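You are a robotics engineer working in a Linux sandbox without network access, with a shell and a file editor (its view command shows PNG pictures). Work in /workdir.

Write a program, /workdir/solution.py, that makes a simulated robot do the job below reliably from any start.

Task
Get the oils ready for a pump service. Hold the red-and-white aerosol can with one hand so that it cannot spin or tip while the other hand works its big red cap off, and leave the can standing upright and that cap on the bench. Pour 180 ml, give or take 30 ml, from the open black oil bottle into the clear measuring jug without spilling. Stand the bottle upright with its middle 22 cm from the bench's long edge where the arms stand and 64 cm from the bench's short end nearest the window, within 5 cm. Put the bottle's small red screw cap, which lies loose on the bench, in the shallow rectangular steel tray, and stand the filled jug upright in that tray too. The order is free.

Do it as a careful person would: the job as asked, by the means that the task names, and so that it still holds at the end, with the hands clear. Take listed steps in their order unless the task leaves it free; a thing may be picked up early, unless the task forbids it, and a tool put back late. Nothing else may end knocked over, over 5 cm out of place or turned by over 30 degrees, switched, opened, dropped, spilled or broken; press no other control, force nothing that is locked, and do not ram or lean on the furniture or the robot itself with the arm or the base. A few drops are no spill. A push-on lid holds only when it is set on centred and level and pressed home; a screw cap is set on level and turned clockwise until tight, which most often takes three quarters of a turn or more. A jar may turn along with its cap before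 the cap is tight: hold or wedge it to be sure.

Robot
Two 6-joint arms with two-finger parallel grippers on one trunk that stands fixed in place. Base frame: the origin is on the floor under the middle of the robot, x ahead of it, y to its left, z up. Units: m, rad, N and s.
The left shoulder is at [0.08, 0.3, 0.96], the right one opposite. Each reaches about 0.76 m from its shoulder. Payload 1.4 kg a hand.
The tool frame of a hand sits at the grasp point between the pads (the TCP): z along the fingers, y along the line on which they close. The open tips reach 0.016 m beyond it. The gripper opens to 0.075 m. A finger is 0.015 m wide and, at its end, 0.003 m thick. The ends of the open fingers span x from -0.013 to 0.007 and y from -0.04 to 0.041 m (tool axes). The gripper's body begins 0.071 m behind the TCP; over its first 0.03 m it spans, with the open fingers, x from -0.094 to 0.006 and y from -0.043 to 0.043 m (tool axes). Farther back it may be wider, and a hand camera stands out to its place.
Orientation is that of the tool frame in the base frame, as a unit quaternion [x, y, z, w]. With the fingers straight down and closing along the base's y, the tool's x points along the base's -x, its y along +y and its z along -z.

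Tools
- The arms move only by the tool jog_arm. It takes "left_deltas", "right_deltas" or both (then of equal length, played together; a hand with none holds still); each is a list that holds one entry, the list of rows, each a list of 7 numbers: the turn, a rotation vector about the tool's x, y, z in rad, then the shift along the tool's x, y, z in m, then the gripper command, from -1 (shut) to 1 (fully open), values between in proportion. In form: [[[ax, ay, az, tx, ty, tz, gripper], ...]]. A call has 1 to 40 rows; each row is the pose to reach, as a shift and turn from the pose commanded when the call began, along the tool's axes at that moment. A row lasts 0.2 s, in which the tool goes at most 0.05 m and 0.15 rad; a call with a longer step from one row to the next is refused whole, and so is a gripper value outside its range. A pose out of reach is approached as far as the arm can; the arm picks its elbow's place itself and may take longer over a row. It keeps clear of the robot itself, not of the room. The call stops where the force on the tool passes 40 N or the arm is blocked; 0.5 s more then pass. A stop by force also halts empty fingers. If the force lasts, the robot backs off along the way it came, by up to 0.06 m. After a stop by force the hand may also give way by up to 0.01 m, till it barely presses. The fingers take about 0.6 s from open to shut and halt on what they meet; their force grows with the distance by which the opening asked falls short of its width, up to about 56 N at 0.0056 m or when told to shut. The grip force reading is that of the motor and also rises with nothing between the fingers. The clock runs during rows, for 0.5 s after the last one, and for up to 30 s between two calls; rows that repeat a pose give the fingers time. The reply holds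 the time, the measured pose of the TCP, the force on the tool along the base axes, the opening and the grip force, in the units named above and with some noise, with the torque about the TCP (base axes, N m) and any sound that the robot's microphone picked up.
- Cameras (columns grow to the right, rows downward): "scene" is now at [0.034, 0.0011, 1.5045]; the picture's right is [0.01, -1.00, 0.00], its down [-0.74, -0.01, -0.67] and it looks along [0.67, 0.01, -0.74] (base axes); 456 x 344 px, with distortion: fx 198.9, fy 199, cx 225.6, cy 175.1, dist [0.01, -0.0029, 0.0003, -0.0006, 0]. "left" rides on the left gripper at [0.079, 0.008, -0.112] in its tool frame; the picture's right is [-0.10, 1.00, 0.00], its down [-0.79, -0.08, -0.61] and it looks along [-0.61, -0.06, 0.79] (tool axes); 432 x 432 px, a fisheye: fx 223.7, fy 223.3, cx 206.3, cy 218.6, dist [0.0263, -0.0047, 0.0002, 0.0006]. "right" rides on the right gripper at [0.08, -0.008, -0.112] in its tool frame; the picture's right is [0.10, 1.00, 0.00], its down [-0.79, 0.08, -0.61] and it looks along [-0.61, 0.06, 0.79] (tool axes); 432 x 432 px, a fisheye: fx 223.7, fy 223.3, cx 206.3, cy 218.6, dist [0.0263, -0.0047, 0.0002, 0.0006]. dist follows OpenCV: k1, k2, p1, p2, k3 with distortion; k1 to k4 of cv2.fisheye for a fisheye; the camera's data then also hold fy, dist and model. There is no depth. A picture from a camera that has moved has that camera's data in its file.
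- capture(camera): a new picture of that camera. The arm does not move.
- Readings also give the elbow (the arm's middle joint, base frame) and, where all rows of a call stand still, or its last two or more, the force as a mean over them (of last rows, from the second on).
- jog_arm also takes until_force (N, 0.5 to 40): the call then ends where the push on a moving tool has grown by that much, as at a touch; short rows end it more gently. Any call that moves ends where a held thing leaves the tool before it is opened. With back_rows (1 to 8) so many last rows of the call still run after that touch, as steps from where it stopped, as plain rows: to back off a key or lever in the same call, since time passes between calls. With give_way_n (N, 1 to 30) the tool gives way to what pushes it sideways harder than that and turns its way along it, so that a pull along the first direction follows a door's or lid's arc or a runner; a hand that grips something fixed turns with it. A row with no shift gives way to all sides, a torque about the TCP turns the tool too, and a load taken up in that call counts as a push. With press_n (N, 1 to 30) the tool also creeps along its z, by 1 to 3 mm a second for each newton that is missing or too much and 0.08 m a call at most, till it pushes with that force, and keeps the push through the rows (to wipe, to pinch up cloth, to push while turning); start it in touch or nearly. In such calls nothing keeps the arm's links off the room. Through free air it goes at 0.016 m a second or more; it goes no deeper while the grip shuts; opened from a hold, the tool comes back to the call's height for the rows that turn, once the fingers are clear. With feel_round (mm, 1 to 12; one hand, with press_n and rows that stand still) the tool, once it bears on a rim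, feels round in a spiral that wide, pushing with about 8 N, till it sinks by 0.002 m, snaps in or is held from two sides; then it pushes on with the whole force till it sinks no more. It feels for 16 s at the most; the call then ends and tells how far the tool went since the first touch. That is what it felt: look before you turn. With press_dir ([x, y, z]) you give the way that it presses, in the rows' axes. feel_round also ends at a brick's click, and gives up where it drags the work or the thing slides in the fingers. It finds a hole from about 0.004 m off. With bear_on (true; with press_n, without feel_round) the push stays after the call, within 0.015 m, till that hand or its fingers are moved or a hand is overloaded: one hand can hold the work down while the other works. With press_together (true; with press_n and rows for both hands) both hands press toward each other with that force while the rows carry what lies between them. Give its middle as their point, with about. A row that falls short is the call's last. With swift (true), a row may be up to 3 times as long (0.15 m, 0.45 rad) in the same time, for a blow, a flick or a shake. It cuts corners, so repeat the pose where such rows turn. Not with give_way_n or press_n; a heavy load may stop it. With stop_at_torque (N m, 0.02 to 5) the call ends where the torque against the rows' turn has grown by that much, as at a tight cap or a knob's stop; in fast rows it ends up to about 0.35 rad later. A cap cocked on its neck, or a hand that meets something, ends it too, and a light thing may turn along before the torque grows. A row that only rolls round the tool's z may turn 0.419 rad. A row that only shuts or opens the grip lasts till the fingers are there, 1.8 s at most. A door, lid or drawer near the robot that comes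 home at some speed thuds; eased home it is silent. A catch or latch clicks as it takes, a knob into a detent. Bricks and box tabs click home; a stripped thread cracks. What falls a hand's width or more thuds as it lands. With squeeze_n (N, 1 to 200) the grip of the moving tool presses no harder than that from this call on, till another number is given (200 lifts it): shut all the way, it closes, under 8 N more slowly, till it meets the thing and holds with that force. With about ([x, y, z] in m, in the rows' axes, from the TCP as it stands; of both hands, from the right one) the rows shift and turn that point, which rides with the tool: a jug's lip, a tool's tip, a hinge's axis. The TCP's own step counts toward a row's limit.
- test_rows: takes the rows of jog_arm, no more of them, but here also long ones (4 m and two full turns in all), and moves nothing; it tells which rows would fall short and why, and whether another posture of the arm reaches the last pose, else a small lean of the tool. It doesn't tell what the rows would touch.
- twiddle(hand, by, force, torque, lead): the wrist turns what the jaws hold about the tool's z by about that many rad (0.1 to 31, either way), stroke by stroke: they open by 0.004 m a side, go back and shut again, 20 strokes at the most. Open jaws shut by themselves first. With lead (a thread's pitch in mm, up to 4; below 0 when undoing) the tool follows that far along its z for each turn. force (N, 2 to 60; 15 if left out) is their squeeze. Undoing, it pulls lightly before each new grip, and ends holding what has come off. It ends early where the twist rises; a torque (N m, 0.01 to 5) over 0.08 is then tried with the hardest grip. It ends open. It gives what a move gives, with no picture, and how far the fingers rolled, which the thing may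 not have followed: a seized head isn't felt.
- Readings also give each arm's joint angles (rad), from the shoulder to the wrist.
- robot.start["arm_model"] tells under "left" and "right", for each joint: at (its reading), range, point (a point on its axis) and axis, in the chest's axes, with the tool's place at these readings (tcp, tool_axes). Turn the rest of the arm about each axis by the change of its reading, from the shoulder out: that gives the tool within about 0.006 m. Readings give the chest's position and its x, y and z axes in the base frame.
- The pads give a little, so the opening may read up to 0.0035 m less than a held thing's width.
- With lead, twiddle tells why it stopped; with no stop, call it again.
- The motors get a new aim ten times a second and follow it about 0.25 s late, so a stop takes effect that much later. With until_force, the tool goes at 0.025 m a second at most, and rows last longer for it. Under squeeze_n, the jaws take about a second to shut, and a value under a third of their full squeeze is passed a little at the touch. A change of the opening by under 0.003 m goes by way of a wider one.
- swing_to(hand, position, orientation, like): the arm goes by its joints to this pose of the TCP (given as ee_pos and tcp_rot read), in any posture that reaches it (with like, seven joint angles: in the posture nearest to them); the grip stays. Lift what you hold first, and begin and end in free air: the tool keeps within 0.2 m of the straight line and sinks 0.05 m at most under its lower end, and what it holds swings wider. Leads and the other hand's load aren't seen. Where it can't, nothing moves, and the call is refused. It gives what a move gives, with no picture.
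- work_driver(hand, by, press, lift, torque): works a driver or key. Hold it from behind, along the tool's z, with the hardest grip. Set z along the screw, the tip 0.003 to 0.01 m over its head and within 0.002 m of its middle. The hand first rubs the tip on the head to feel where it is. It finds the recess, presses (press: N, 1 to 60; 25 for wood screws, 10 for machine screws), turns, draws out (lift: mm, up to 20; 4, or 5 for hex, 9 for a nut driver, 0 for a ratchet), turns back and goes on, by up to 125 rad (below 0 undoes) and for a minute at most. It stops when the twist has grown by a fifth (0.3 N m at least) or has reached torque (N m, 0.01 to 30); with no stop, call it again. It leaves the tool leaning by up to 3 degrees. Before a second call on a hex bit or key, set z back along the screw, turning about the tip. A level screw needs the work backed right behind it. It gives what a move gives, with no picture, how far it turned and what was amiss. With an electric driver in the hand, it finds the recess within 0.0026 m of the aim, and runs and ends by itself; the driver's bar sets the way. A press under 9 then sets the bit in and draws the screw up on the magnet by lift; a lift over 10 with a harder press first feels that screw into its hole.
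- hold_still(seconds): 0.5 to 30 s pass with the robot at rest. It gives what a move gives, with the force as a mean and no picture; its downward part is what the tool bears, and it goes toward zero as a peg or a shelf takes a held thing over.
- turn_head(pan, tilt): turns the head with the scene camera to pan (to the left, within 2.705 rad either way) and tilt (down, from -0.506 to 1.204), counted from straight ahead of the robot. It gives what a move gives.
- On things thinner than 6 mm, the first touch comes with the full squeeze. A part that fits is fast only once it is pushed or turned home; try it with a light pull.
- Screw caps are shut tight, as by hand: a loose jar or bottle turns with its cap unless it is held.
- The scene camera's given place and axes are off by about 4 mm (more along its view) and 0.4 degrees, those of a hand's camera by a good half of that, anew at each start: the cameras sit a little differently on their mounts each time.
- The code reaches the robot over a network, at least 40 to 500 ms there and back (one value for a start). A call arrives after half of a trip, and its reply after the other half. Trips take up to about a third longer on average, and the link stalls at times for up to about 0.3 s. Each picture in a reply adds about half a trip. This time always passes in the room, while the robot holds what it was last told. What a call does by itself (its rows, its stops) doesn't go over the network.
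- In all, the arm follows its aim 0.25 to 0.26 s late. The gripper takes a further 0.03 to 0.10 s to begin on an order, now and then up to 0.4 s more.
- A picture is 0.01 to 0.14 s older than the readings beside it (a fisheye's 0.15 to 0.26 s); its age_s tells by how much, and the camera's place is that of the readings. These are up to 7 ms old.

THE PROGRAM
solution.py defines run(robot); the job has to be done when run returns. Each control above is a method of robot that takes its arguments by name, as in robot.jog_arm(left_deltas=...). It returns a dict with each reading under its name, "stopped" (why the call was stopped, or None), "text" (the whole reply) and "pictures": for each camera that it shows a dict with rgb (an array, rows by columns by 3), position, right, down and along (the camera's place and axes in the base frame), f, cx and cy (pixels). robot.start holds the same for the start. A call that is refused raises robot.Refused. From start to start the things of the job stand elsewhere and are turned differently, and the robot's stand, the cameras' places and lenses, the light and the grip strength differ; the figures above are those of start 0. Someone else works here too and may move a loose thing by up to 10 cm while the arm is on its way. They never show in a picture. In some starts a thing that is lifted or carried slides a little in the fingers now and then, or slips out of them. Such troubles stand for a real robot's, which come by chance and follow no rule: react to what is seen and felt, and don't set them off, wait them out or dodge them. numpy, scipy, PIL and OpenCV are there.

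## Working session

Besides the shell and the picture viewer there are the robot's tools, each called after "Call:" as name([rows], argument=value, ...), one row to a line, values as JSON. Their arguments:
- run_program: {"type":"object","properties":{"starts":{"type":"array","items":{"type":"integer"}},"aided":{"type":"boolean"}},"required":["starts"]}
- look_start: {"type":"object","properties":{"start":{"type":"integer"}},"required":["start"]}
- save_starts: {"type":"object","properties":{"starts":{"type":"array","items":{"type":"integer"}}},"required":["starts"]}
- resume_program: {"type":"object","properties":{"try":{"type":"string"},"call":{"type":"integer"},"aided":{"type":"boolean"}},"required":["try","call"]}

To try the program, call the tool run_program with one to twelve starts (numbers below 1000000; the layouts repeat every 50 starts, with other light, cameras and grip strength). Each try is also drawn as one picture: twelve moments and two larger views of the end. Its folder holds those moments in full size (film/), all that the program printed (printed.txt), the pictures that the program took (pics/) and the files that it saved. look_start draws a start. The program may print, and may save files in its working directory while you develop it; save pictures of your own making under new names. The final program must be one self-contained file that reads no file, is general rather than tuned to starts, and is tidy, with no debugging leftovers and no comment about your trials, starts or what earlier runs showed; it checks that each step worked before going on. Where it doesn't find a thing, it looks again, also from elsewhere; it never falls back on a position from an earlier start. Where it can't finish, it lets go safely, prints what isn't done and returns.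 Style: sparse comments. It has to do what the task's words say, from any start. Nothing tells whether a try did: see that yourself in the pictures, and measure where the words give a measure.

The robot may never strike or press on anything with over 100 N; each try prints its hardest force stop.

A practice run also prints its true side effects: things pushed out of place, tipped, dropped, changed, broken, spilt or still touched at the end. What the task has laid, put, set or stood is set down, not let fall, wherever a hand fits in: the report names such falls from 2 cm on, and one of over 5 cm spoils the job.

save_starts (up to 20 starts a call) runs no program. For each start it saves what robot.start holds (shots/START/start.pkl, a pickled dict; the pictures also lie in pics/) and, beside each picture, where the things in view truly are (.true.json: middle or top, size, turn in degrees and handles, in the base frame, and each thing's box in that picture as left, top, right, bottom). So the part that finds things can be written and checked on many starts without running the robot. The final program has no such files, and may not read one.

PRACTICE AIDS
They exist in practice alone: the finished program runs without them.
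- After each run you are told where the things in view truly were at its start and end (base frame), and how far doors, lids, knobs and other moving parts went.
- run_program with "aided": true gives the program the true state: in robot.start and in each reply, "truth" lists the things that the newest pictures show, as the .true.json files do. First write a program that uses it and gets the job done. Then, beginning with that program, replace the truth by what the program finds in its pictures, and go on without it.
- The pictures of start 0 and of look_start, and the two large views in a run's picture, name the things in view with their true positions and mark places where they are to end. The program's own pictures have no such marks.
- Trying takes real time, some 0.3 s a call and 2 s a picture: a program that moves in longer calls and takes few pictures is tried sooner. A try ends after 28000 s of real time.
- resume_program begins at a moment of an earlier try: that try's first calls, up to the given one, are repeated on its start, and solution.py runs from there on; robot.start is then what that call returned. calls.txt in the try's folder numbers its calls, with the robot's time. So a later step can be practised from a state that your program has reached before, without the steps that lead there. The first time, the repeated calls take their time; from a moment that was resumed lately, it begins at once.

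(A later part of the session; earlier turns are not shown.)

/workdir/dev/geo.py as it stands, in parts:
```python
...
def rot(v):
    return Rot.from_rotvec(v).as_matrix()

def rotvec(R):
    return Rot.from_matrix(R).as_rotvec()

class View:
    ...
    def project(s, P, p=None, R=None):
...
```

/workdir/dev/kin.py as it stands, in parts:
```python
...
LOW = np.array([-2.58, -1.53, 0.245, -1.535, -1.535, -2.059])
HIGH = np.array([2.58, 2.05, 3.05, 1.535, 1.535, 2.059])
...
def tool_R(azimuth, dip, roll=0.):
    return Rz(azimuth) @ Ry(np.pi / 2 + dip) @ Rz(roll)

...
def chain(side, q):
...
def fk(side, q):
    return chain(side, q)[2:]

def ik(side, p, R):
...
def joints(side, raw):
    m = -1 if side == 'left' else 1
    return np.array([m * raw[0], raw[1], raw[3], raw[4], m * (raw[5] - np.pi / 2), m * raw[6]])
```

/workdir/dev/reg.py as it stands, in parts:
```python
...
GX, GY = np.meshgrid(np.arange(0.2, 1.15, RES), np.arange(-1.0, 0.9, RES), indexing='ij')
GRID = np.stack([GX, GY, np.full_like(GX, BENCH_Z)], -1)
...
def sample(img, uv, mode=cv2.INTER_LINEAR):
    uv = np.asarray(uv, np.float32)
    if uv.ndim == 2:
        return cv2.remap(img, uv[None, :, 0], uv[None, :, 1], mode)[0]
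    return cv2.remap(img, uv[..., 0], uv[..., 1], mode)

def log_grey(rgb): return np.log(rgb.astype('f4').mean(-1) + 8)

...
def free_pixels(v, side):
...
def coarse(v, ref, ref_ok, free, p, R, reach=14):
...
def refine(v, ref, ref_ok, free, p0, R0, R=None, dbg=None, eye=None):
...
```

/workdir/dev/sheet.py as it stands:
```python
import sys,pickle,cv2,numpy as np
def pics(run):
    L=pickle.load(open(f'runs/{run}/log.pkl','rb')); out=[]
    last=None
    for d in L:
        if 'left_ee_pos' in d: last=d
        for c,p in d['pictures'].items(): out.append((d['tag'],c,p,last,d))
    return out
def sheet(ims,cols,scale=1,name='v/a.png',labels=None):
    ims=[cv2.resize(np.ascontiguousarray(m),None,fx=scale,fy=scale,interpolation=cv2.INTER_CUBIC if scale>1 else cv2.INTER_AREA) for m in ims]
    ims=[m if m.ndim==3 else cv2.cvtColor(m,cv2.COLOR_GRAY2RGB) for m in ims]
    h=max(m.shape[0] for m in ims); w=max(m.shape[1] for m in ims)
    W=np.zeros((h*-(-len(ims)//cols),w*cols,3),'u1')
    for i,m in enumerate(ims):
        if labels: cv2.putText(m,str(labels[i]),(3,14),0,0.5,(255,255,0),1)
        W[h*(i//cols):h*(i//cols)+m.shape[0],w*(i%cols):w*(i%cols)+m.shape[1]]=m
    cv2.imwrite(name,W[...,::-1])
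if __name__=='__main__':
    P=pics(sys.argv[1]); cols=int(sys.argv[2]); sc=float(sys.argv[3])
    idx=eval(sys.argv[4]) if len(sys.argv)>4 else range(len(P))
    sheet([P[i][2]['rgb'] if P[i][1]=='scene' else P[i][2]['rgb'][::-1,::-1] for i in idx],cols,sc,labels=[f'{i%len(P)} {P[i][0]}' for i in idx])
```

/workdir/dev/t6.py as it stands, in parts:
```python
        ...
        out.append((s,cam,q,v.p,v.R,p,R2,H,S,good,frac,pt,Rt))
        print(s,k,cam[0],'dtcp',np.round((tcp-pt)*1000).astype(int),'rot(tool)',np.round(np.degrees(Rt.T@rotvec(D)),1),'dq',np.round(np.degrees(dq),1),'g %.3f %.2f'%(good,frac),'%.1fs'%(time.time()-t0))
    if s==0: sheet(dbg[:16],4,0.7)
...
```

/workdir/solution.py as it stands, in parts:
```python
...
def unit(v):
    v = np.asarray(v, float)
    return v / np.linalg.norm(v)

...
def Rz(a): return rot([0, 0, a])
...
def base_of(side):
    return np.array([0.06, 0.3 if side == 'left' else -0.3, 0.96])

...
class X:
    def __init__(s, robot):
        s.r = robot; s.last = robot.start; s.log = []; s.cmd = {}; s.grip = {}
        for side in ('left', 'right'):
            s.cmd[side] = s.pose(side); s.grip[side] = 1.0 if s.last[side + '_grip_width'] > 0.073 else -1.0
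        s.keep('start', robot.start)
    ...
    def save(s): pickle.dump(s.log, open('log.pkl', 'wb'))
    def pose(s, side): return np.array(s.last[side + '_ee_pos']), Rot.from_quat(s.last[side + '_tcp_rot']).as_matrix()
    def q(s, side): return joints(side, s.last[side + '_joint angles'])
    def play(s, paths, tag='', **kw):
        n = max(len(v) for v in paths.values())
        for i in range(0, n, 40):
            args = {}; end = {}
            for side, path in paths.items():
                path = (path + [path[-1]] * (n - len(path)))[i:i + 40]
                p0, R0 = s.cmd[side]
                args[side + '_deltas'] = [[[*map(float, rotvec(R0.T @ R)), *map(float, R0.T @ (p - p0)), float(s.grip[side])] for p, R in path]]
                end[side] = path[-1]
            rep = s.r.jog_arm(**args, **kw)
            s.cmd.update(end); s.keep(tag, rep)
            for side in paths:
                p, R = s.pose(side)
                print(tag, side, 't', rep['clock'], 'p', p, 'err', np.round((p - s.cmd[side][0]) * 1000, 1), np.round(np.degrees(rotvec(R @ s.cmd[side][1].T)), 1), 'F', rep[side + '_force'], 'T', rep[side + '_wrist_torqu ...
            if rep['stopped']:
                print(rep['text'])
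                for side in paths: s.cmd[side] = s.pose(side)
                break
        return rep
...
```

View /workdir/v/a.png

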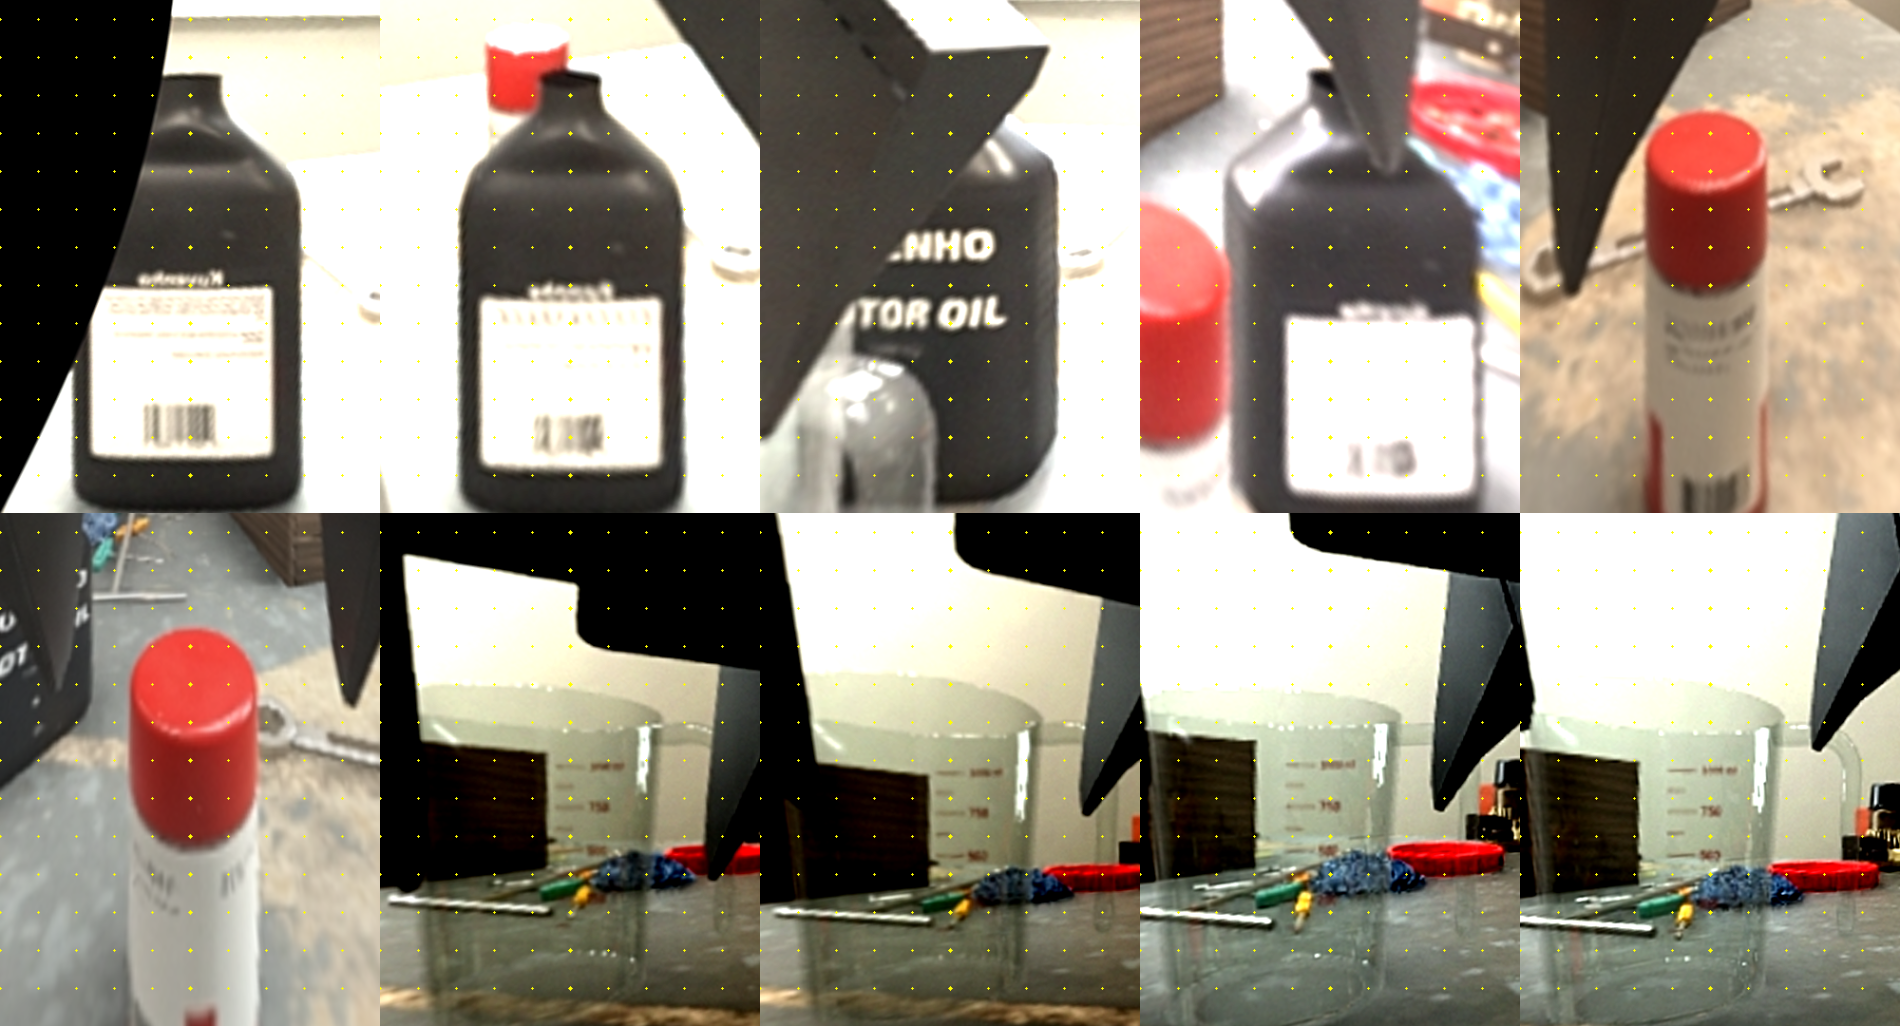

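```bash
cd /workdir
cat > dev/rig.py <<'E'
SIDES = ('left', 'right')

class Calibration:
    """Joint offsets and camera mount errors, fitted to hand pictures registered on the bench."""
    SIGMA = np.r_[np.tile(np.r_[.02, .02, .03, .05, .03, .04, [.002] * 3, [.003] * 3], 2), [.004] * 3, [.006] * 3]

    def __init__(s):
        s.x, s.seen = np.zeros(30), []

    def offsets(s, side): return s.x[12 * SIDES.index(side):][:6]

    def shift(s, side, q, p, R):
        (p0, R0), (p1, R1) = fk(side, q), fk(side, q + s.offsets(side))
        D = R1 @ R0.T
        return p1 + D @ (p - p0), D @ R

    def hand_camera(s, side, q, p, R):
        p, R = s.shift(side, q, p, R)
        m = s.x[12 * SIDES.index(side) + 6:][:6]
        return p + R @ m[:3], R @ rot(m[3:])

    def scene_camera(s, p, R):
        return p + R @ s.x[24:27], R @ rot(s.x[27:])

    def add(s, side, q, p0, R0, p, R, H, S):
        s.seen.append((side, q, p0, R0, p, R, np.linalg.inv(np.linalg.inv(H + np.eye(6)) + np.diag([.0007 ** 2] * 3 + [.002 ** 2] * 3)), S, s.x[24:].copy()))
        for _ in range(3):
            N, g = np.diag(s.SIGMA ** -2), -s.x / s.SIGMA ** 2
            for side, q, p0, R0, p, R, W, S, then in s.seen:
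                c, C = s.hand_camera(side, q, p0, R0)
                o, axes, _, _ = chain(side, q + s.offsets(side))
                A, k = np.zeros((6, 30)), 12 * SIDES.index(side)
                A[:, k:k + 6] = np.vstack([np.cross(axes, c - o).T, axes.T])
                A[:, k + 6:k + 12] = np.kron(np.eye(2), C)
                A[:, 24:] = -S
                r = np.r_[p - c, rotvec(R @ C.T)] + S @ (s.x[24:] - then)
                W = W / (1 + r @ W @ r / 40)
                N += A.T @ W @ A
                g += A.T @ W @ r
            s.x = s.x + np.linalg.solve(N, g)

def print(*a):
    open('log.txt', 'a').write(' '.join(map(str, a)) + '\n')
import pickle
def mm(v): return np.round(np.asarray(v) * 1000, 1)
def deg(v): return np.round(np.degrees(v), 1)

class Rig:
    def __init__(s, robot):
        s.robot, s.now, s.cal = robot, robot.start, Calibration()
        s.cmd = {side: s.read(side) for side in SIDES}
        s.aim = {side: s.pose(side) for side in SIDES}
        s.bias = {side: np.zeros(6) for side in SIDES}
        s.grip = {side: 1.0 if s.now[side + '_grip_width'] > 0.073 else -1.0 for side in SIDES}
        s.log = []; s.keep('start', robot.start)
    def keep(s, tag, rep):
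        d = dict(rep); d['tag'] = tag; d['cal'] = s.cal.x.copy(); s.log.append(d)
    def save(s):
        pickle.dump(s.log, open('log.pkl', 'wb'))
        pickle.dump({k: v for k, v in s.__dict__.items() if k not in ('robot', 'log')}, open('state.pkl', 'wb'))
    def read(s, side): return np.array(s.now[side + '_ee_pos']), Rot.from_quat(s.now[side + '_tcp_rot']).as_matrix()
    def q(s, side): return joints(side, s.now[side + '_joint angles'])
    def pose(s, side): return s.cal.shift(side, s.q(side), *s.read(side))
    def width(s, side): return s.now[side + '_grip_width']
    def motor(s, side, p, R):
        q = ik(side, p, R)
        if q is None: raise ValueError(f'unreachable {p}')
        p, R = fk(side, q - s.cal.offsets(side))
        return p + s.bias[side][:3], rot(s.bias[side][3:]) @ R
    def play(s, paths, tag='', **kw):
        n = max(len(v) for v in paths.values())
        for i in range(0, n, 40):
            args, end = {}, {}
            for side, path in paths.items():
                path = (path + [path[-1]] * (n - len(path)))[i:i + 40]
                poses = [s.motor(side, *w) for w in path]
                p0, R0 = s.cmd[side]
                args[side + '_deltas'] = [[[*map(float, rotvec(R0.T @ R)), *map(float, R0.T @ (p - p0)), float(s.grip[side])] for p, R in poses]]
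                end[side] = path[-1], poses[-1]
            s.now = rep = s.robot.jog_arm(**args, **kw)
            s.keep(tag, rep)
            for side in paths:
                s.aim[side], s.cmd[side] = end[side]
                e = s.error(side)
                print(tag, side[0], 't', rep['clock'], 'p', mm(s.pose(side)[0]), 'err', mm(e[:3]), deg(e[3:]), 'F', rep[side + '_force'], 'T', rep[side + '_wrist_torque'], 'w', s.width(side), rep[side + '_grasp_force'], rep['stopped'] or '', [(k, rep[k]) for k in rep if 'sound' in k or 'heard' in k] or '')
            if rep['stopped']:
                print(rep['text'])
                for side in paths: s.cmd[side], s.aim[side], s.bias[side] = s.read(side), s.pose(side), np.zeros(6)
                return False
        return True
    def error(s, side):
        (p, R), (p1, R1) = s.pose(side), s.aim[side]
        return np.r_[p1 - p, rotvec(R1 @ R.T)]
    def settle(s, side, tol=0.0015, tries=3):
        for _ in range(tries):
            e = s.error(side)
            if np.linalg.norm(e[:3]) < tol and np.linalg.norm(e[3:]) < 10 * tol: break
            s.bias[side] = s.bias[side] + e
            s.play({side: [s.aim[side]] * 2}, 'settle')
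    def line(s, side, p, R, step=0.025, turn=0.08):
        p0, R0 = s.aim[side]; w = rotvec(R @ R0.T)
        n = int(max(np.linalg.norm(p - p0) / step, np.linalg.norm(w) / turn)) + 1
        return [(p0 + (p - p0) * t, rot(w * t) @ R0) for t in np.arange(1, n + 1) / n]
    def jline(s, side, *qs):
        q0 = ik(side, *s.aim[side]); out = []
        for q in qs:
            q = np.array(q, float)
            n = int(max(np.abs(q - q0).sum() / 0.11, np.abs(q - q0)[:3].max() / 0.06)) + 1
            out += [fk(side, q0 + (q - q0) * t) for t in np.arange(1, n + 1) / n]; q0 = q
        return out
    def check(s, side, p, R, tag):
        q = ik(side, np.array(p), R)
        if q is None or (q - s.cal.offsets(side) < LOW).any() or (q - s.cal.offsets(side) > HIGH).any(): raise ValueError(f'UNREACHABLE {tag} {q}')
        return q
    def go(s, side, p, R=None, tag='go', step=0.025, turn=0.08, **kw):
        R = s.aim[side][1] if R is None else R
        s.check(side, p, R, tag)
        return s.play({side: s.line(side, np.array(p), R, step, turn)}, tag, **kw)
    def jgo(s, side, p, R, tag='jgo', **kw):
        return s.play({side: s.jline(side, s.check(side, p, R, tag))}, tag, **kw)
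    def hand(s, side, g, n=4, **kw):
        s.grip[side] = g
        return s.play({side: [s.aim[side]] * n}, 'grip', **kw)
    def park(s, side): return s.play({side: s.jline(side, [1.1 if side == 'left' else -1.1, -0.3, 1.7, 0.9, 0, 0])}, 'park')
    def rise(s):
        P = {}
        for side, m in (('left', 1), ('right', -1)):
            a = s.q(side); a[1] -= 0.75
            P[side] = s.jline(side, a, [m * 1.1, -0.3, 1.7, 0.9, 0, 0])
        s.play(P, 'park')
    def snap(s, cam, tag=None):
        rep = s.robot.capture(camera=cam); s.keep(tag or cam, rep)
        if 'truth' in rep: s.truth = rep['truth']
        v = View(rep['pictures'][cam]); v.read = v.p, v.R
        v.p, v.R = s.cal.scene_camera(v.p, v.R) if cam == 'scene' else s.cal.hand_camera(cam, s.q(cam), v.p, v.R)
        s.log[-1]['pose'] = v.p, v.R
        return v
    def survey(s):
        s.now = s.robot.turn_head(pan=0, tilt=1.0)
        s.scene = s.snap('scene'); s.T0 = s.truth
    def look(s, side, tag=None):
        v = s.snap(side, tag); sc = s.scene
        sc.p, sc.R = s.cal.scene_camera(*sc.read)
        uv = sc.project(GRID)
        ref = sample(log_grey(sc.rgb), uv, cv2.INTER_CUBIC)
        strip = [t for t in s.T0 if t['name'].startswith('front')][0]['top']
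        ok = (GX > strip[0] - 0.12) & (GY > strip[1] - 0.72) & (GX < strip[0] + 0.8) & (uv > 2).all(-1) & (uv < [453, 341]).all(-1)
        free = free_pixels(v, side)
        R = coarse(v, ref, ok, free, v.p, v.R) if not any(o[0] == side for o in s.cal.seen) else v.R
        r = refine(v, ref, ok, free, v.p, v.R, R, None, sc.p)
        if r is None or r[5] < 0.25: print('look failed', r and r[4:]); return v
        p, R, H, S, good, frac = r
        print('look', side, mm(p - v.p), deg(rotvec(R @ v.R.T)), '%.3f %.2f' % (good, frac))
        s.cal.add(side, s.q(side), *v.read, p, R, H, S @ np.kron(np.eye(2), sc.R))
        e = s.error(side)
        s.aim[side] = s.cal.shift(side, s.q(side), s.cmd[side][0] - s.bias[side][:3], rot(-s.bias[side][3:]) @ s.cmd[side][1])
        v.p, v.R = s.cal.hand_camera(side, s.q(side), *v.read)
        s.log[-1]['pose'] = v.p, v.R
        return v
    def calibrate(s):
        for side, m in (('left', 1), ('right', -1)):
            for p, az, dip, roll in (((0.38, 0.3, 1.06), 0, 1.3, 0), ((0.45, 0.2, 1.1), -0.3, 0.9, 0.8), ((0.45, 0.25, 1.1), 0.2, 0.9, -0.8), ((0.5, 0.15, 1.1), -0.6, 0.8, 0)):
                s.jgo(side, (p[0], m * p[1], p[2]), tool_R(m * az, dip, m * roll), 'cal'); s.look(side)
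            s.park(side)
        print('cal', deg(s.cal.offsets('left')), deg(s.cal.offsets('right')), mm(s.cal.x[24:27]), deg(s.cal.x[27:]))
def thing(T, name, k=0):
    return [t for t in T if t['name'] == name and 'centre' in t][k]
def resume(robot, run):
    x = Rig(robot); now = x.now
    x.__dict__.update(pickle.load(open(f'/workdir/runs/{run}/state.pkl', 'rb'))); x.now = now if 'left_ee_pos' in now else x.now
    return x
E
cat > dev/mk.sh <<'E'
#!/bin/bash
cd /workdir; cat dev/geo.py dev/kin.py dev/reg.py dev/rig.py $1 > solution.py
cat >> solution.py <<'F'
def run(robot):
    import traceback
    x = Rig(robot) if not RESUME else resume(robot, RESUME)
    try: main(x)
    except Exception: print(traceback.format_exc())
    x.save()
F
E
cat > dev/e3.py <<'E'
RESUME = None
def main(x):
    x.rise(); x.survey(); x.calibrate()
    x.jgo('right', (0.42, -0.03, 1.15), tool_R(0.7, 0.2))
    for g in (1, -1):
        x.hand('right', g)
        for p, az, dip in (((0.42, 0.12, 1.15), -1.4, 0.5), ((0.30, 0.10, 1.2), -1.2, 0.6)):
            x.jgo('left', p, tool_R(az, dip)); x.snap('left', 'grip')
        x.snap('scene', 'grip')
    x.hand('right', 1)
    x.jgo('left', (0.36, 0.12, 1.15), tool_R(-1.2, 0.6))
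    for roll in (0, 1.5, -1.5):
        x.jgo('right', (0.45, -0.15, 1.15), tool_R(0.1, 0.2, roll)); x.snap('left', 'grip'); x.snap('scene', 'grip')
E
dev/mk.sh dev/e3.py
```

```text
(no output)
```

Call:
run_program(starts=[0], aided=true)

```text
start 0: the program crashed; ended at 119 s after 46 calls; force stops 0; side effects: none; picture: runs/006_start0/film.png
truly, at the start (base frame, m): penetrating oil can middle [0.531, -0.37, 0.861], turned 138.0 degrees; motor oil bottle middle [0.481, -0.17, 0.891], turned 24.0 degrees; measuring jug middle [0.608, 0.08, 0.852], turned 90.0 degrees; front strip of the bench top [0.515, -0.09, 0.78], turned -90.0 degrees; lid middle [0.5, -0.03, 0.791], turned -90.0 degrees; steel parts tray middle [0.517, 0.316, 0.791], turned -131.0 degrees; steel parts tray top [0.517, 0.316, 0.782], turned -131.0 degrees; lid middle [0.531, -0.37, 0.933], turned 138.0 degrees; short T-spanner middle [0.744, 0.46, 0.786], turned 18.0 degrees; clutch rotor middle [0.625, 0.625, 0.84], turned to -0.0 degrees (shut 0.0, open 360.0); 24 mm spanner middle [0.68, -0.422, 0.787], turned -88.0 degrees; stripped engine middle [0.651, 0.647, 0.844], turned -90.0 degrees; primer bulb middle [0.595, 0.688, 0.873], slid to -0.0 (shut 0.0, open 0.006)
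truly, at the end (base frame, m): penetrating oil can middle [0.531, -0.37, 0.861], turned 138.0 degrees; motor oil bottle middle [0.481, -0.17, 0.891], turned 24.0 degrees; measuring jug middle [0.608, 0.08, 0.852], turned 90.0 degrees; front strip of the bench top [0.515, -0.09, 0.78], turned -90.0 degrees; lid middle [0.5, -0.03, 0.791], turned -90.0 degrees; steel parts tray middle [0.517, 0.316, 0.791], turned -131.0 degrees; steel parts tray top [0.517, 0.316, 0.782], turned -131.0 degrees; lid middle [0.531, -0.37, 0.933], turned 138.0 degrees
truly, parts that move: clutch rotor turns from 0 (shut) to 360 (open) degrees: -0 at the start, -0 to -0 on the way, -0 at the end; primer bulb slides from 0 (shut) to 6 (open) mm: -0 at the start, -0 to -0 on the way, -0 at the end
Traceback (most recent call last):
  File "solution.py", line 395, in run
    x.save()
    ~~~~~~^^
  File "solution.py", line 265, in save
    pickle.dump({k: v for k, v in s.__dict__.items() if k not in ('robot', 'log')}, open('state.pkl', 'wb'))
    ~~~~~~~~~~~^^^^^^^^^^^^^^^^^^^^^^^^^^^^^^^^^^^^^^^^^^^^^^^^^^^^^^^^^^^^^^^^^^^^^^^^^^^^^^^^^^^^^^^^^^^^^
_pickle.PicklingError: Can't pickle <class '<run_path>.Calibration'>: import of module '<run_path>' failed
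```

```bash
cd /workdir; R=$(ls -t runs | head -1); echo $R; grep -v '^cal [lr]\|^park\|^jgo' runs/$R/log.txt | cut -c1-200; python3 dev/sheet.py $R 4 1.1 "range(-12,0)"
```

```text
006_start0
look left [3.1 2.8 2. ] [-1.1  3.1  1.8] 0.369 0.62
look left [-1.5  1.4 -0.3] [0.1 0.3 0. ] 0.228 0.38
look left [-1.  -2.  -0.4] [ 0.   0.5 -0.5] 0.357 0.65
look left [-1.9 -0.6  0.9] [ 0.2 -0.   0.5] 0.236 0.33
look right [-4.4 -2.2  0.1] [ 1.  -0.6 -0.9] 0.376 0.50
look right [-2.5  5.8  1.1] [0.1 0.5 0.3] 0.271 0.41
look right [-3. -2. -2.] [-0.1 -0.4  0.9] 0.383 0.61
look right [-1.2 -0.1  0.4] [-0.3  0.1 -0.3] 0.409 0.50
cal [ 1.3  1.4  0.2  1.8  1.  -1.1] [ 0.1 -0.2  0.5 -0.7 -0.7  0.8] [0.1 0.6 1.4] [-0.2 -0.  -0.4]
grip r t 75.6 p [ 418.6  -31.7 1153. ] err [ 1.4  1.7 -3. ] [-0.  -0.2  0.3] F [-0.9, -0.7, -0.1] T [-0.03, 0.04, 0.03] w 0.075 0.1  
grip r t 91.3 p [ 419.2  -30.5 1153.5] err [ 0.8  0.5 -3.5] [-0.3  0.3  0.2] F [0.1, -0.3, 2.6] T [-0.06, 0.06, 0.02] w 0.0003 42.6  
grip r t 101.2 p [ 418.8  -30.5 1152.1] err [ 1.2  0.5 -2.1] [-0.1 -0.1  0.1] F [-1.2, -1.2, -1.6] T [-0.03, 0.03, 0.04] w 0.075 0.1  
```

View /workdir/v/a.png

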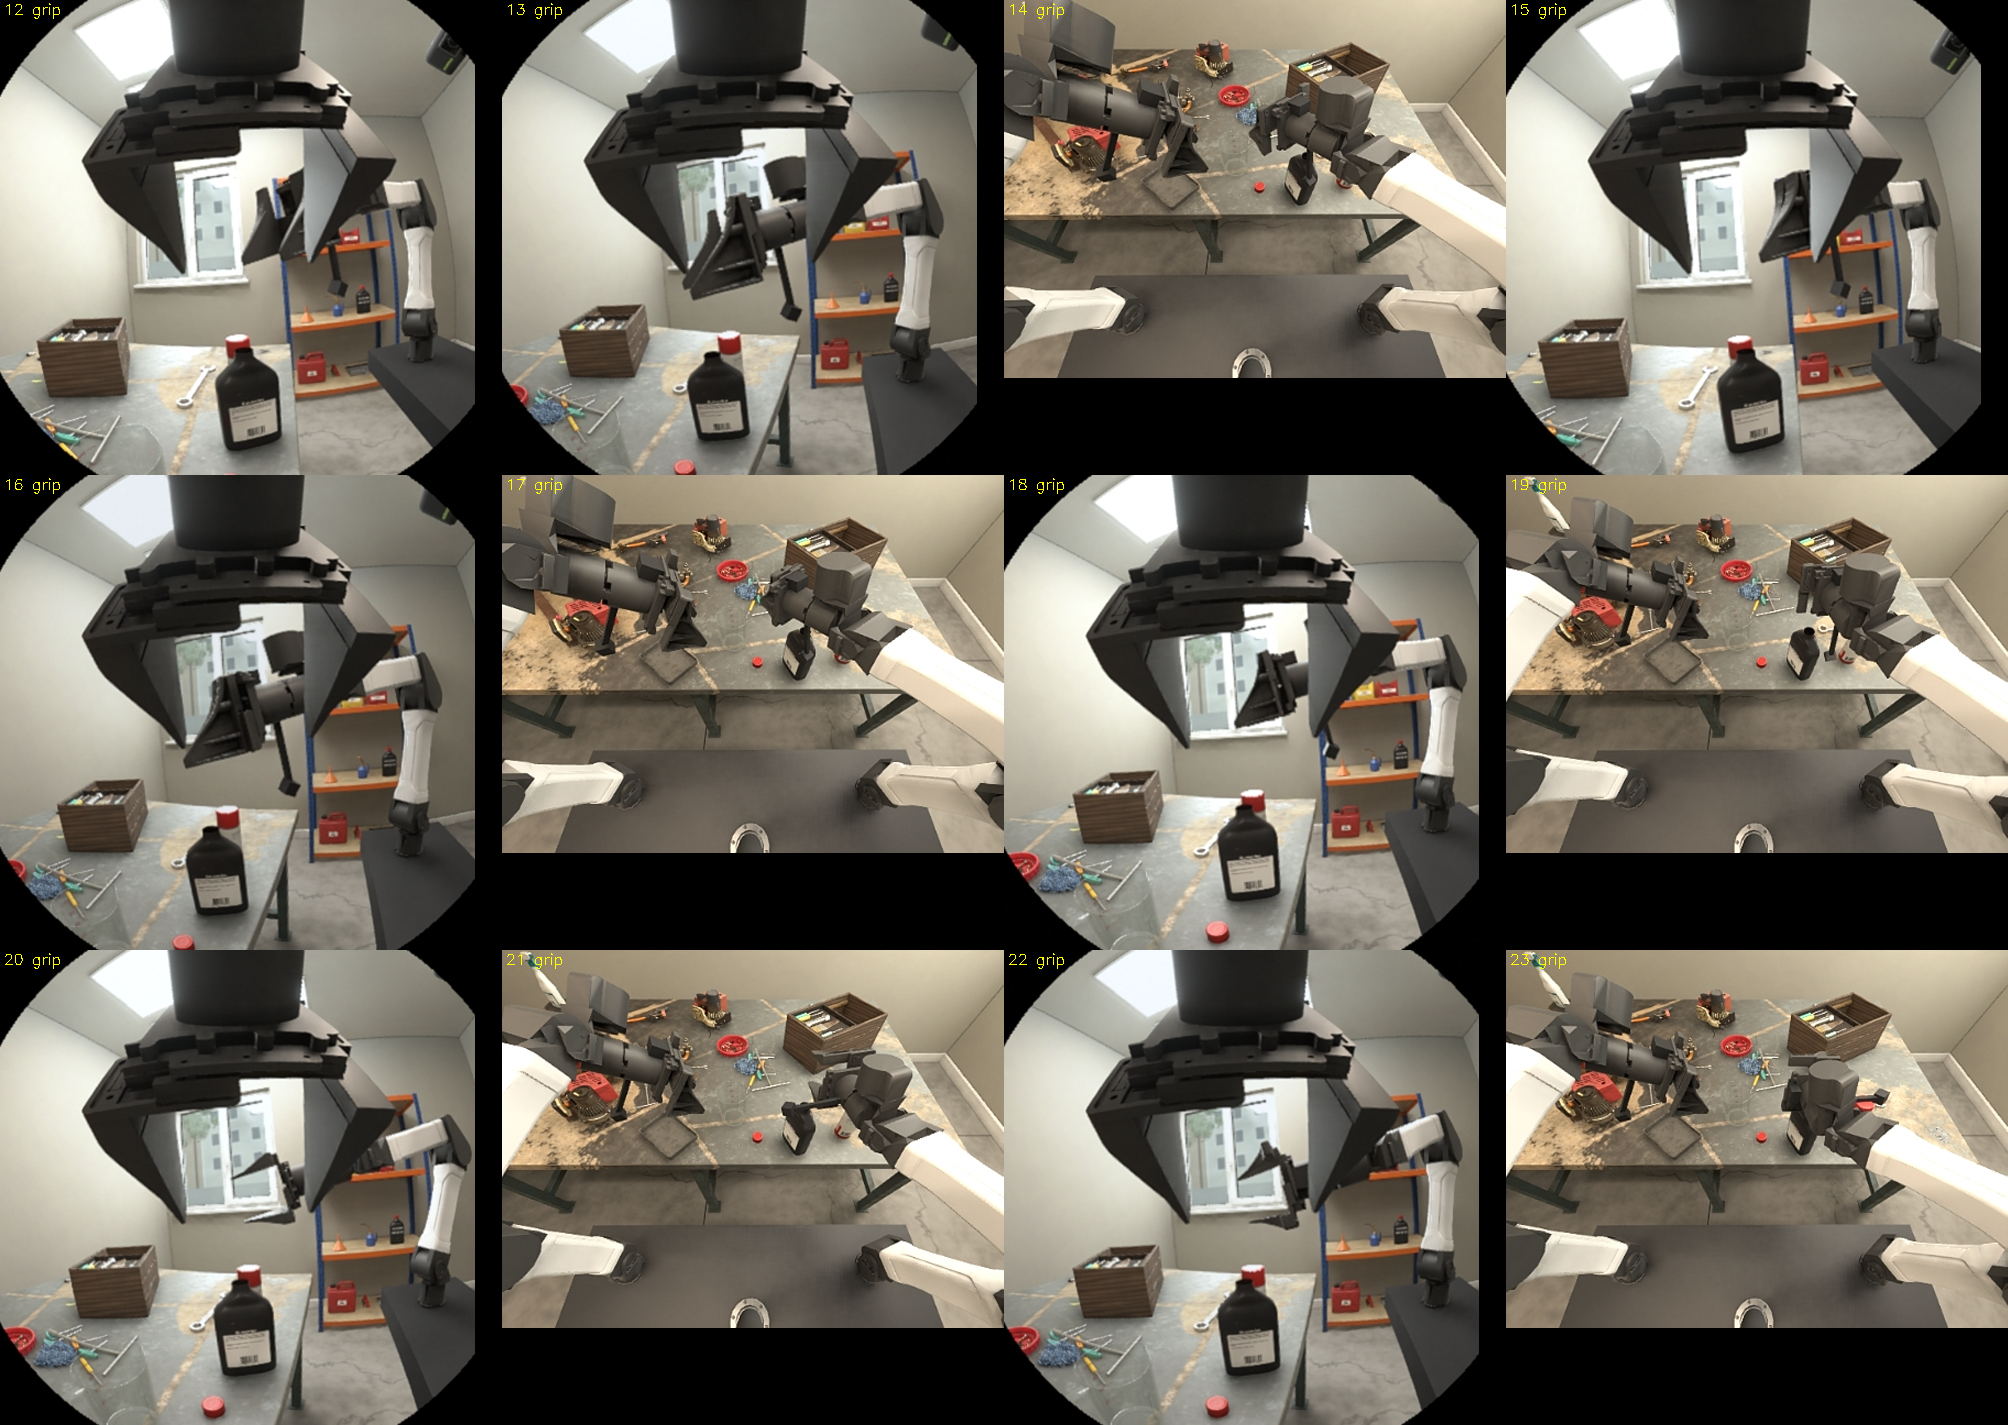

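```bash
cd /workdir; python3 - <<'E'
s=open('dev/rig.py').read()
s=s.replace("pickle.dump({k: v for k, v in s.__dict__.items() if k not in ('robot', 'log')}, open('state.pkl', 'wb'))","pickle.dump(dict({k: v for k, v in s.__dict__.items() if k not in ('robot', 'log', 'cal', 'scene')}, cal=s.cal.__dict__, scene=s.scene.__dict__), open('state.pkl', 'wb'))")
s=s.replace("    x.__dict__.update(pickle.load(open(f'/workdir/runs/{run}/state.pkl', 'rb'))); x.now","    d = pickle.load(open(f'/workdir/runs/{run}/state.pkl', 'rb')); x.cal.__dict__.update(d.pop('cal')); x.scene = View.__new__(View); x.scene.__dict__.update(d.pop('scene'))\n    x.__dict__.update(d); x.now")
open('dev/rig.py','w').write(s)
E
cat > dev/t9.py <<'E'
for f in ('geo','kin','reg'): exec(open(f'dev/{f}.py').read())
_p=print; exec(open('dev/rig.py').read()); print=_p
import sys; sys.path.insert(0,'dev')
from sheet import *
P=pics('006_start0'); ims=[]
for k,ax,off in ((13,0,0),(16,0,0),(20,1,0),(22,1,-0.04),(14,0,0),(19,0,0)):
    tag,cam,pic,last,d=P[k]; v=View(pic); v.p,v.R=d['pose']
    c=Calibration(); c.x=d['cal']; side='right' if cam=='left' else 'left'
    p,R=c.shift(side,joints(side,last[side+'_joint angles']),np.array(last[side+'_ee_pos']),Rot.from_quat(last[side+'_tcp_rot']).as_matrix())
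    res=0.0005
    Z,U=np.meshgrid(np.arange(0.04,-0.28,-res),np.arange(-0.14,0.12,res))
    L=np.zeros(Z.shape+(3,)); L[...,2]=Z; L[...,ax]=U; L[...,1-ax]=off
    m=np.clip(sample(v.rgb,v.project(p+L@R.T),cv2.INTER_CUBIC).astype('f4')*1.6,0,255).astype('u1')
    for z in np.arange(0.04,-0.28,-0.02):
        for u in np.arange(-0.14,0.12,0.02): cv2.circle(m,(int(round((0.04-z)/res)),int(round((u+0.14)/res))),2 if abs(u)>1e-4 and abs(z)>1e-4 else 3,(255,0,0),-1)
    print(k,R.T@(v.p-p)); ims.append(m)
sheet(ims,3,1)
E
python3 dev/t9.py
```

```text
13 [-0.05277324  0.30615208  0.03535428]
16 [-0.05243758  0.3040044   0.03661987]
20 [ 0.41430218  0.01580786 -0.09696507]
22 [-0.41443387  0.0443353  -0.09382751]
14 [-0.23553129 -0.29525577 -0.16822972]
19 [-0.27334032 -0.35456739 -0.19998397]
```

View /workdir/v/a.png

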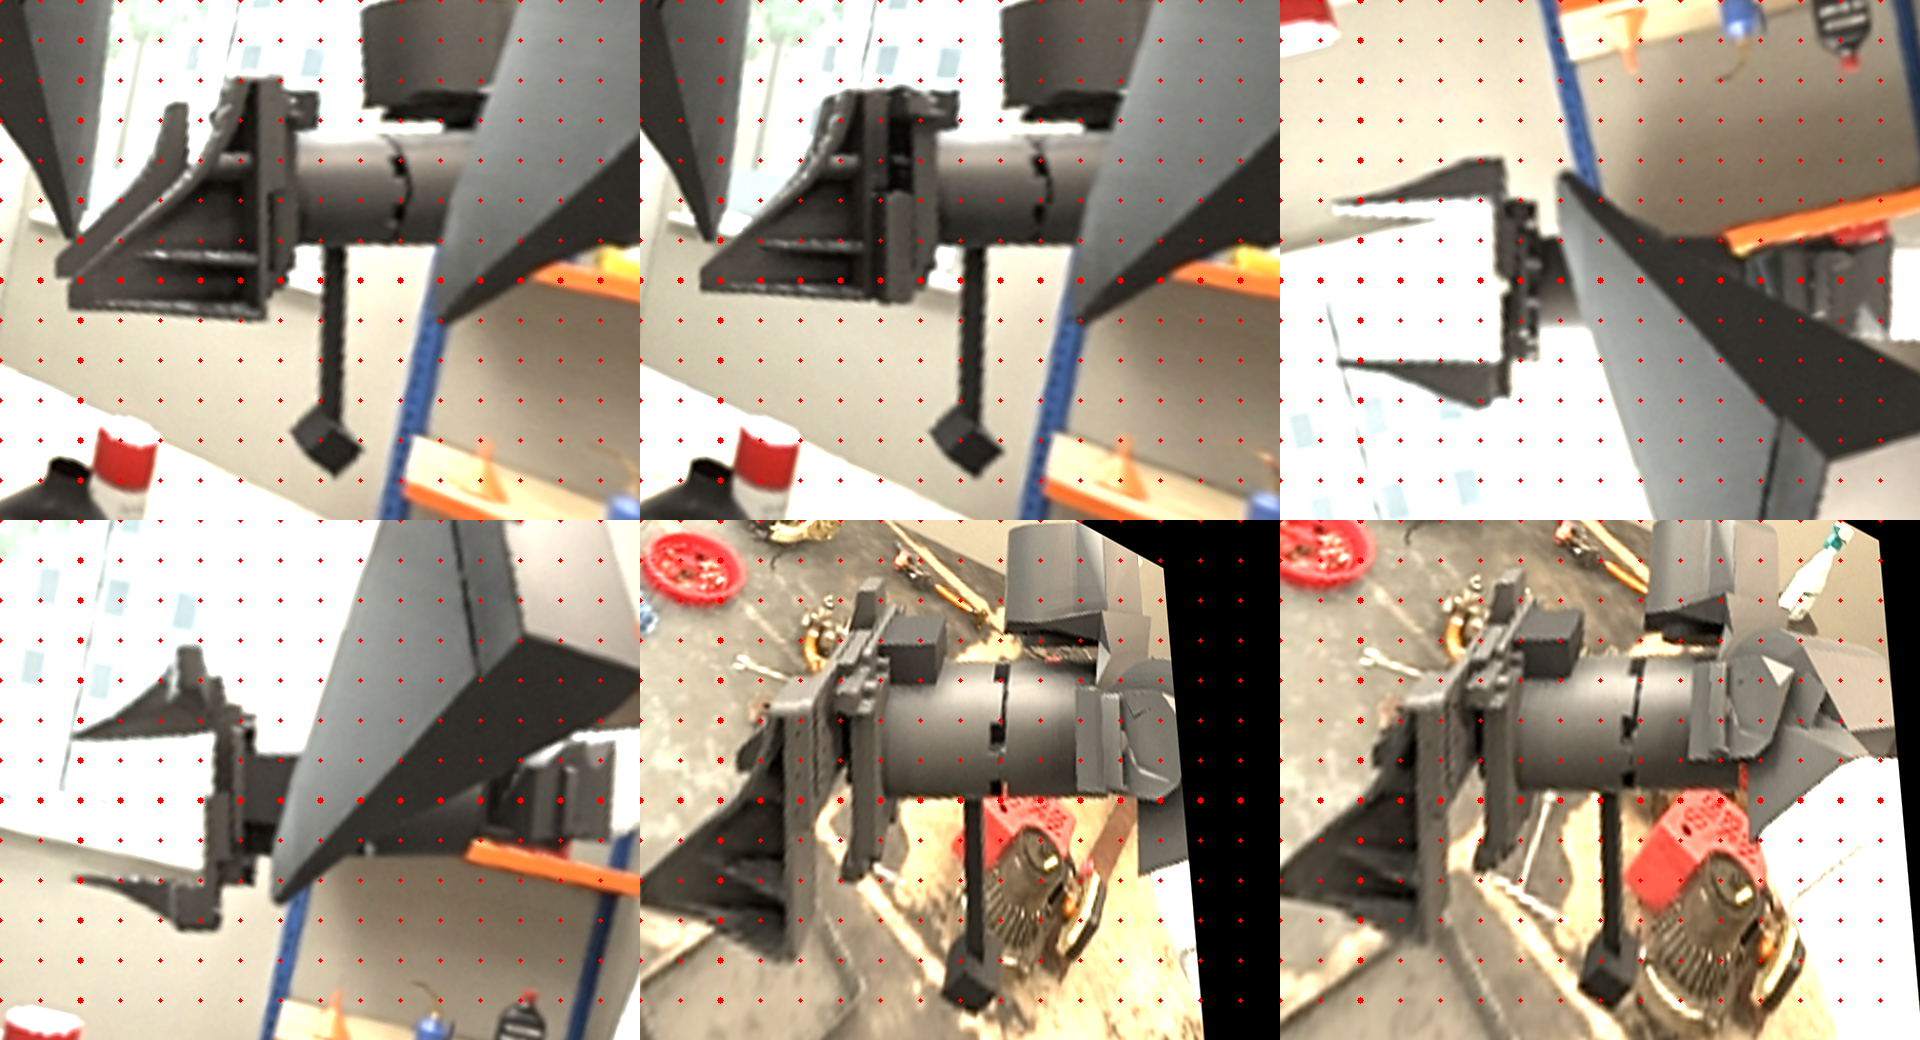

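```bash
cd /workdir
cat > dev/e4.py <<'E'
RESUME = None
def main(x):
    x.rise(); x.survey(); x.calibrate()
    can = np.array(thing(x.T0, 'penetrating oil can')['centre'])
    u = unit((can - base_of('right')) * [1, 1, 0]); az = np.arctan2(u[1], u[0])
    R = tool_R(az, 0.3); g = can + 0.008 * u; g[2] = 0.865
    x.jgo('right', g - 0.09 * u + [0, 0, 0.15], tool_R(az, 0.7)); x.look('right')
    x.go('right', g - 0.08 * u, R); x.settle('right'); x.look('right')
    x.go('right', g - 0.04 * u, R); x.settle('right'); x.snap('right')
    x.go('right', g, R, step=0.01); x.snap('right')
    x.hand('right', -1); x.snap('right')
    x.go('right', g + [0, 0, 0.24], R); x.snap('right')
    c = np.array([0.42, 0, 1.1]); Rr = tool_R(1.3, 0.3)
    x.jgo('right', c + 0.008 * Rz(1.3)[:, 0], Rr); x.settle('right'); x.snap('right')
    ul = Rz(-1.3)[:, 0]; Rl = tool_R(-1.3, 0.2); gl = c + [0, 0, 0.933 - 0.865] + 0.005 * ul
    x.jgo('left', gl - 0.09 * ul, Rl); x.settle('left'); x.snap('left'); x.snap('scene')
    x.go('left', gl - 0.04 * ul, Rl); x.settle('left'); x.snap('left')
    x.go('left', gl, Rl, step=0.01); x.snap('left')
    x.hand('left', -1); x.snap('left'); x.snap('scene')
    for k in range(1, 7):
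        x.go('left', gl + [0, 0, 0.015 * k], Rl, 'pull', step=0.004); print(x.now['right_force'], mm(x.error('right')[:3]), x.now['text'][-300:] if k == 1 else '')
        if k % 2 == 0: x.snap('left')
    x.snap('scene')
E
dev/mk.sh dev/e4.py
```

```text
(no output)
```

Call:
run_program(starts=[0], aided=true)

```text
start 0: the program ran to its end; ended at 115 s after 63 calls; force stops 0; side effects: oil bottle tipped; spilled 45 ml or g; lubricant was pushed out of place; lubricant is still touched; lubricant/cap is still touched; something was spilt; picture: runs/007_start0/film.png
truly, at the start (base frame, m): penetrating oil can middle [0.531, -0.37, 0.861], turned 138.0 degrees; motor oil bottle middle [0.481, -0.17, 0.891], turned 24.0 degrees; measuring jug middle [0.608, 0.08, 0.852], turned 90.0 degrees; front strip of the bench top [0.515, -0.09, 0.78], turned -90.0 degrees; lid middle [0.5, -0.03, 0.791], turned -90.0 degrees; steel parts tray middle [0.517, 0.316, 0.791], turned -131.0 degrees; steel parts tray top [0.517, 0.316, 0.782], turned -131.0 degrees; lid middle [0.531, -0.37, 0.933], turned 138.0 degrees; short T-spanner middle [0.744, 0.46, 0.786], turned 18.0 degrees; clutch rotor middle [0.625, 0.625, 0.84], turned to -0.0 degrees (shut 0.0, open 360.0); 24 mm spanner middle [0.68, -0.422, 0.787], turned -88.0 degrees; stripped engine middle [0.651, 0.647, 0.844], turned -90.0 degrees; primer bulb middle [0.595, 0.688, 0.873], slid to -0.0 (shut 0.0, open 0.006)
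truly, at the end (base frame, m): penetrating oil can middle [0.422, -0.005, 1.138], turned -141.0 degrees; motor oil bottle middle [0.431, -0.051, 0.809], turned 23.0 degrees; measuring jug middle [0.608, 0.08, 0.852], turned 90.0 degrees; lid middle [0.508, -0.029, 0.791], turned -83.0 degrees; steel parts tray middle [0.517, 0.316, 0.791], turned -131.0 degrees; steel parts tray top [0.517, 0.316, 0.782], turned -131.0 degrees; lid middle [0.426, -0.01, 1.21], turned -130.0 degrees
truly, parts that move: clutch rotor turns from 0 (shut) to 360 (open) degrees: -0 at the start, -0 to -0 on the way, -0 at the end; primer bulb slides from 0 (shut) to 6 (open) mm: -0 at the start, -0 to -0 on the way, -0 at the end
```

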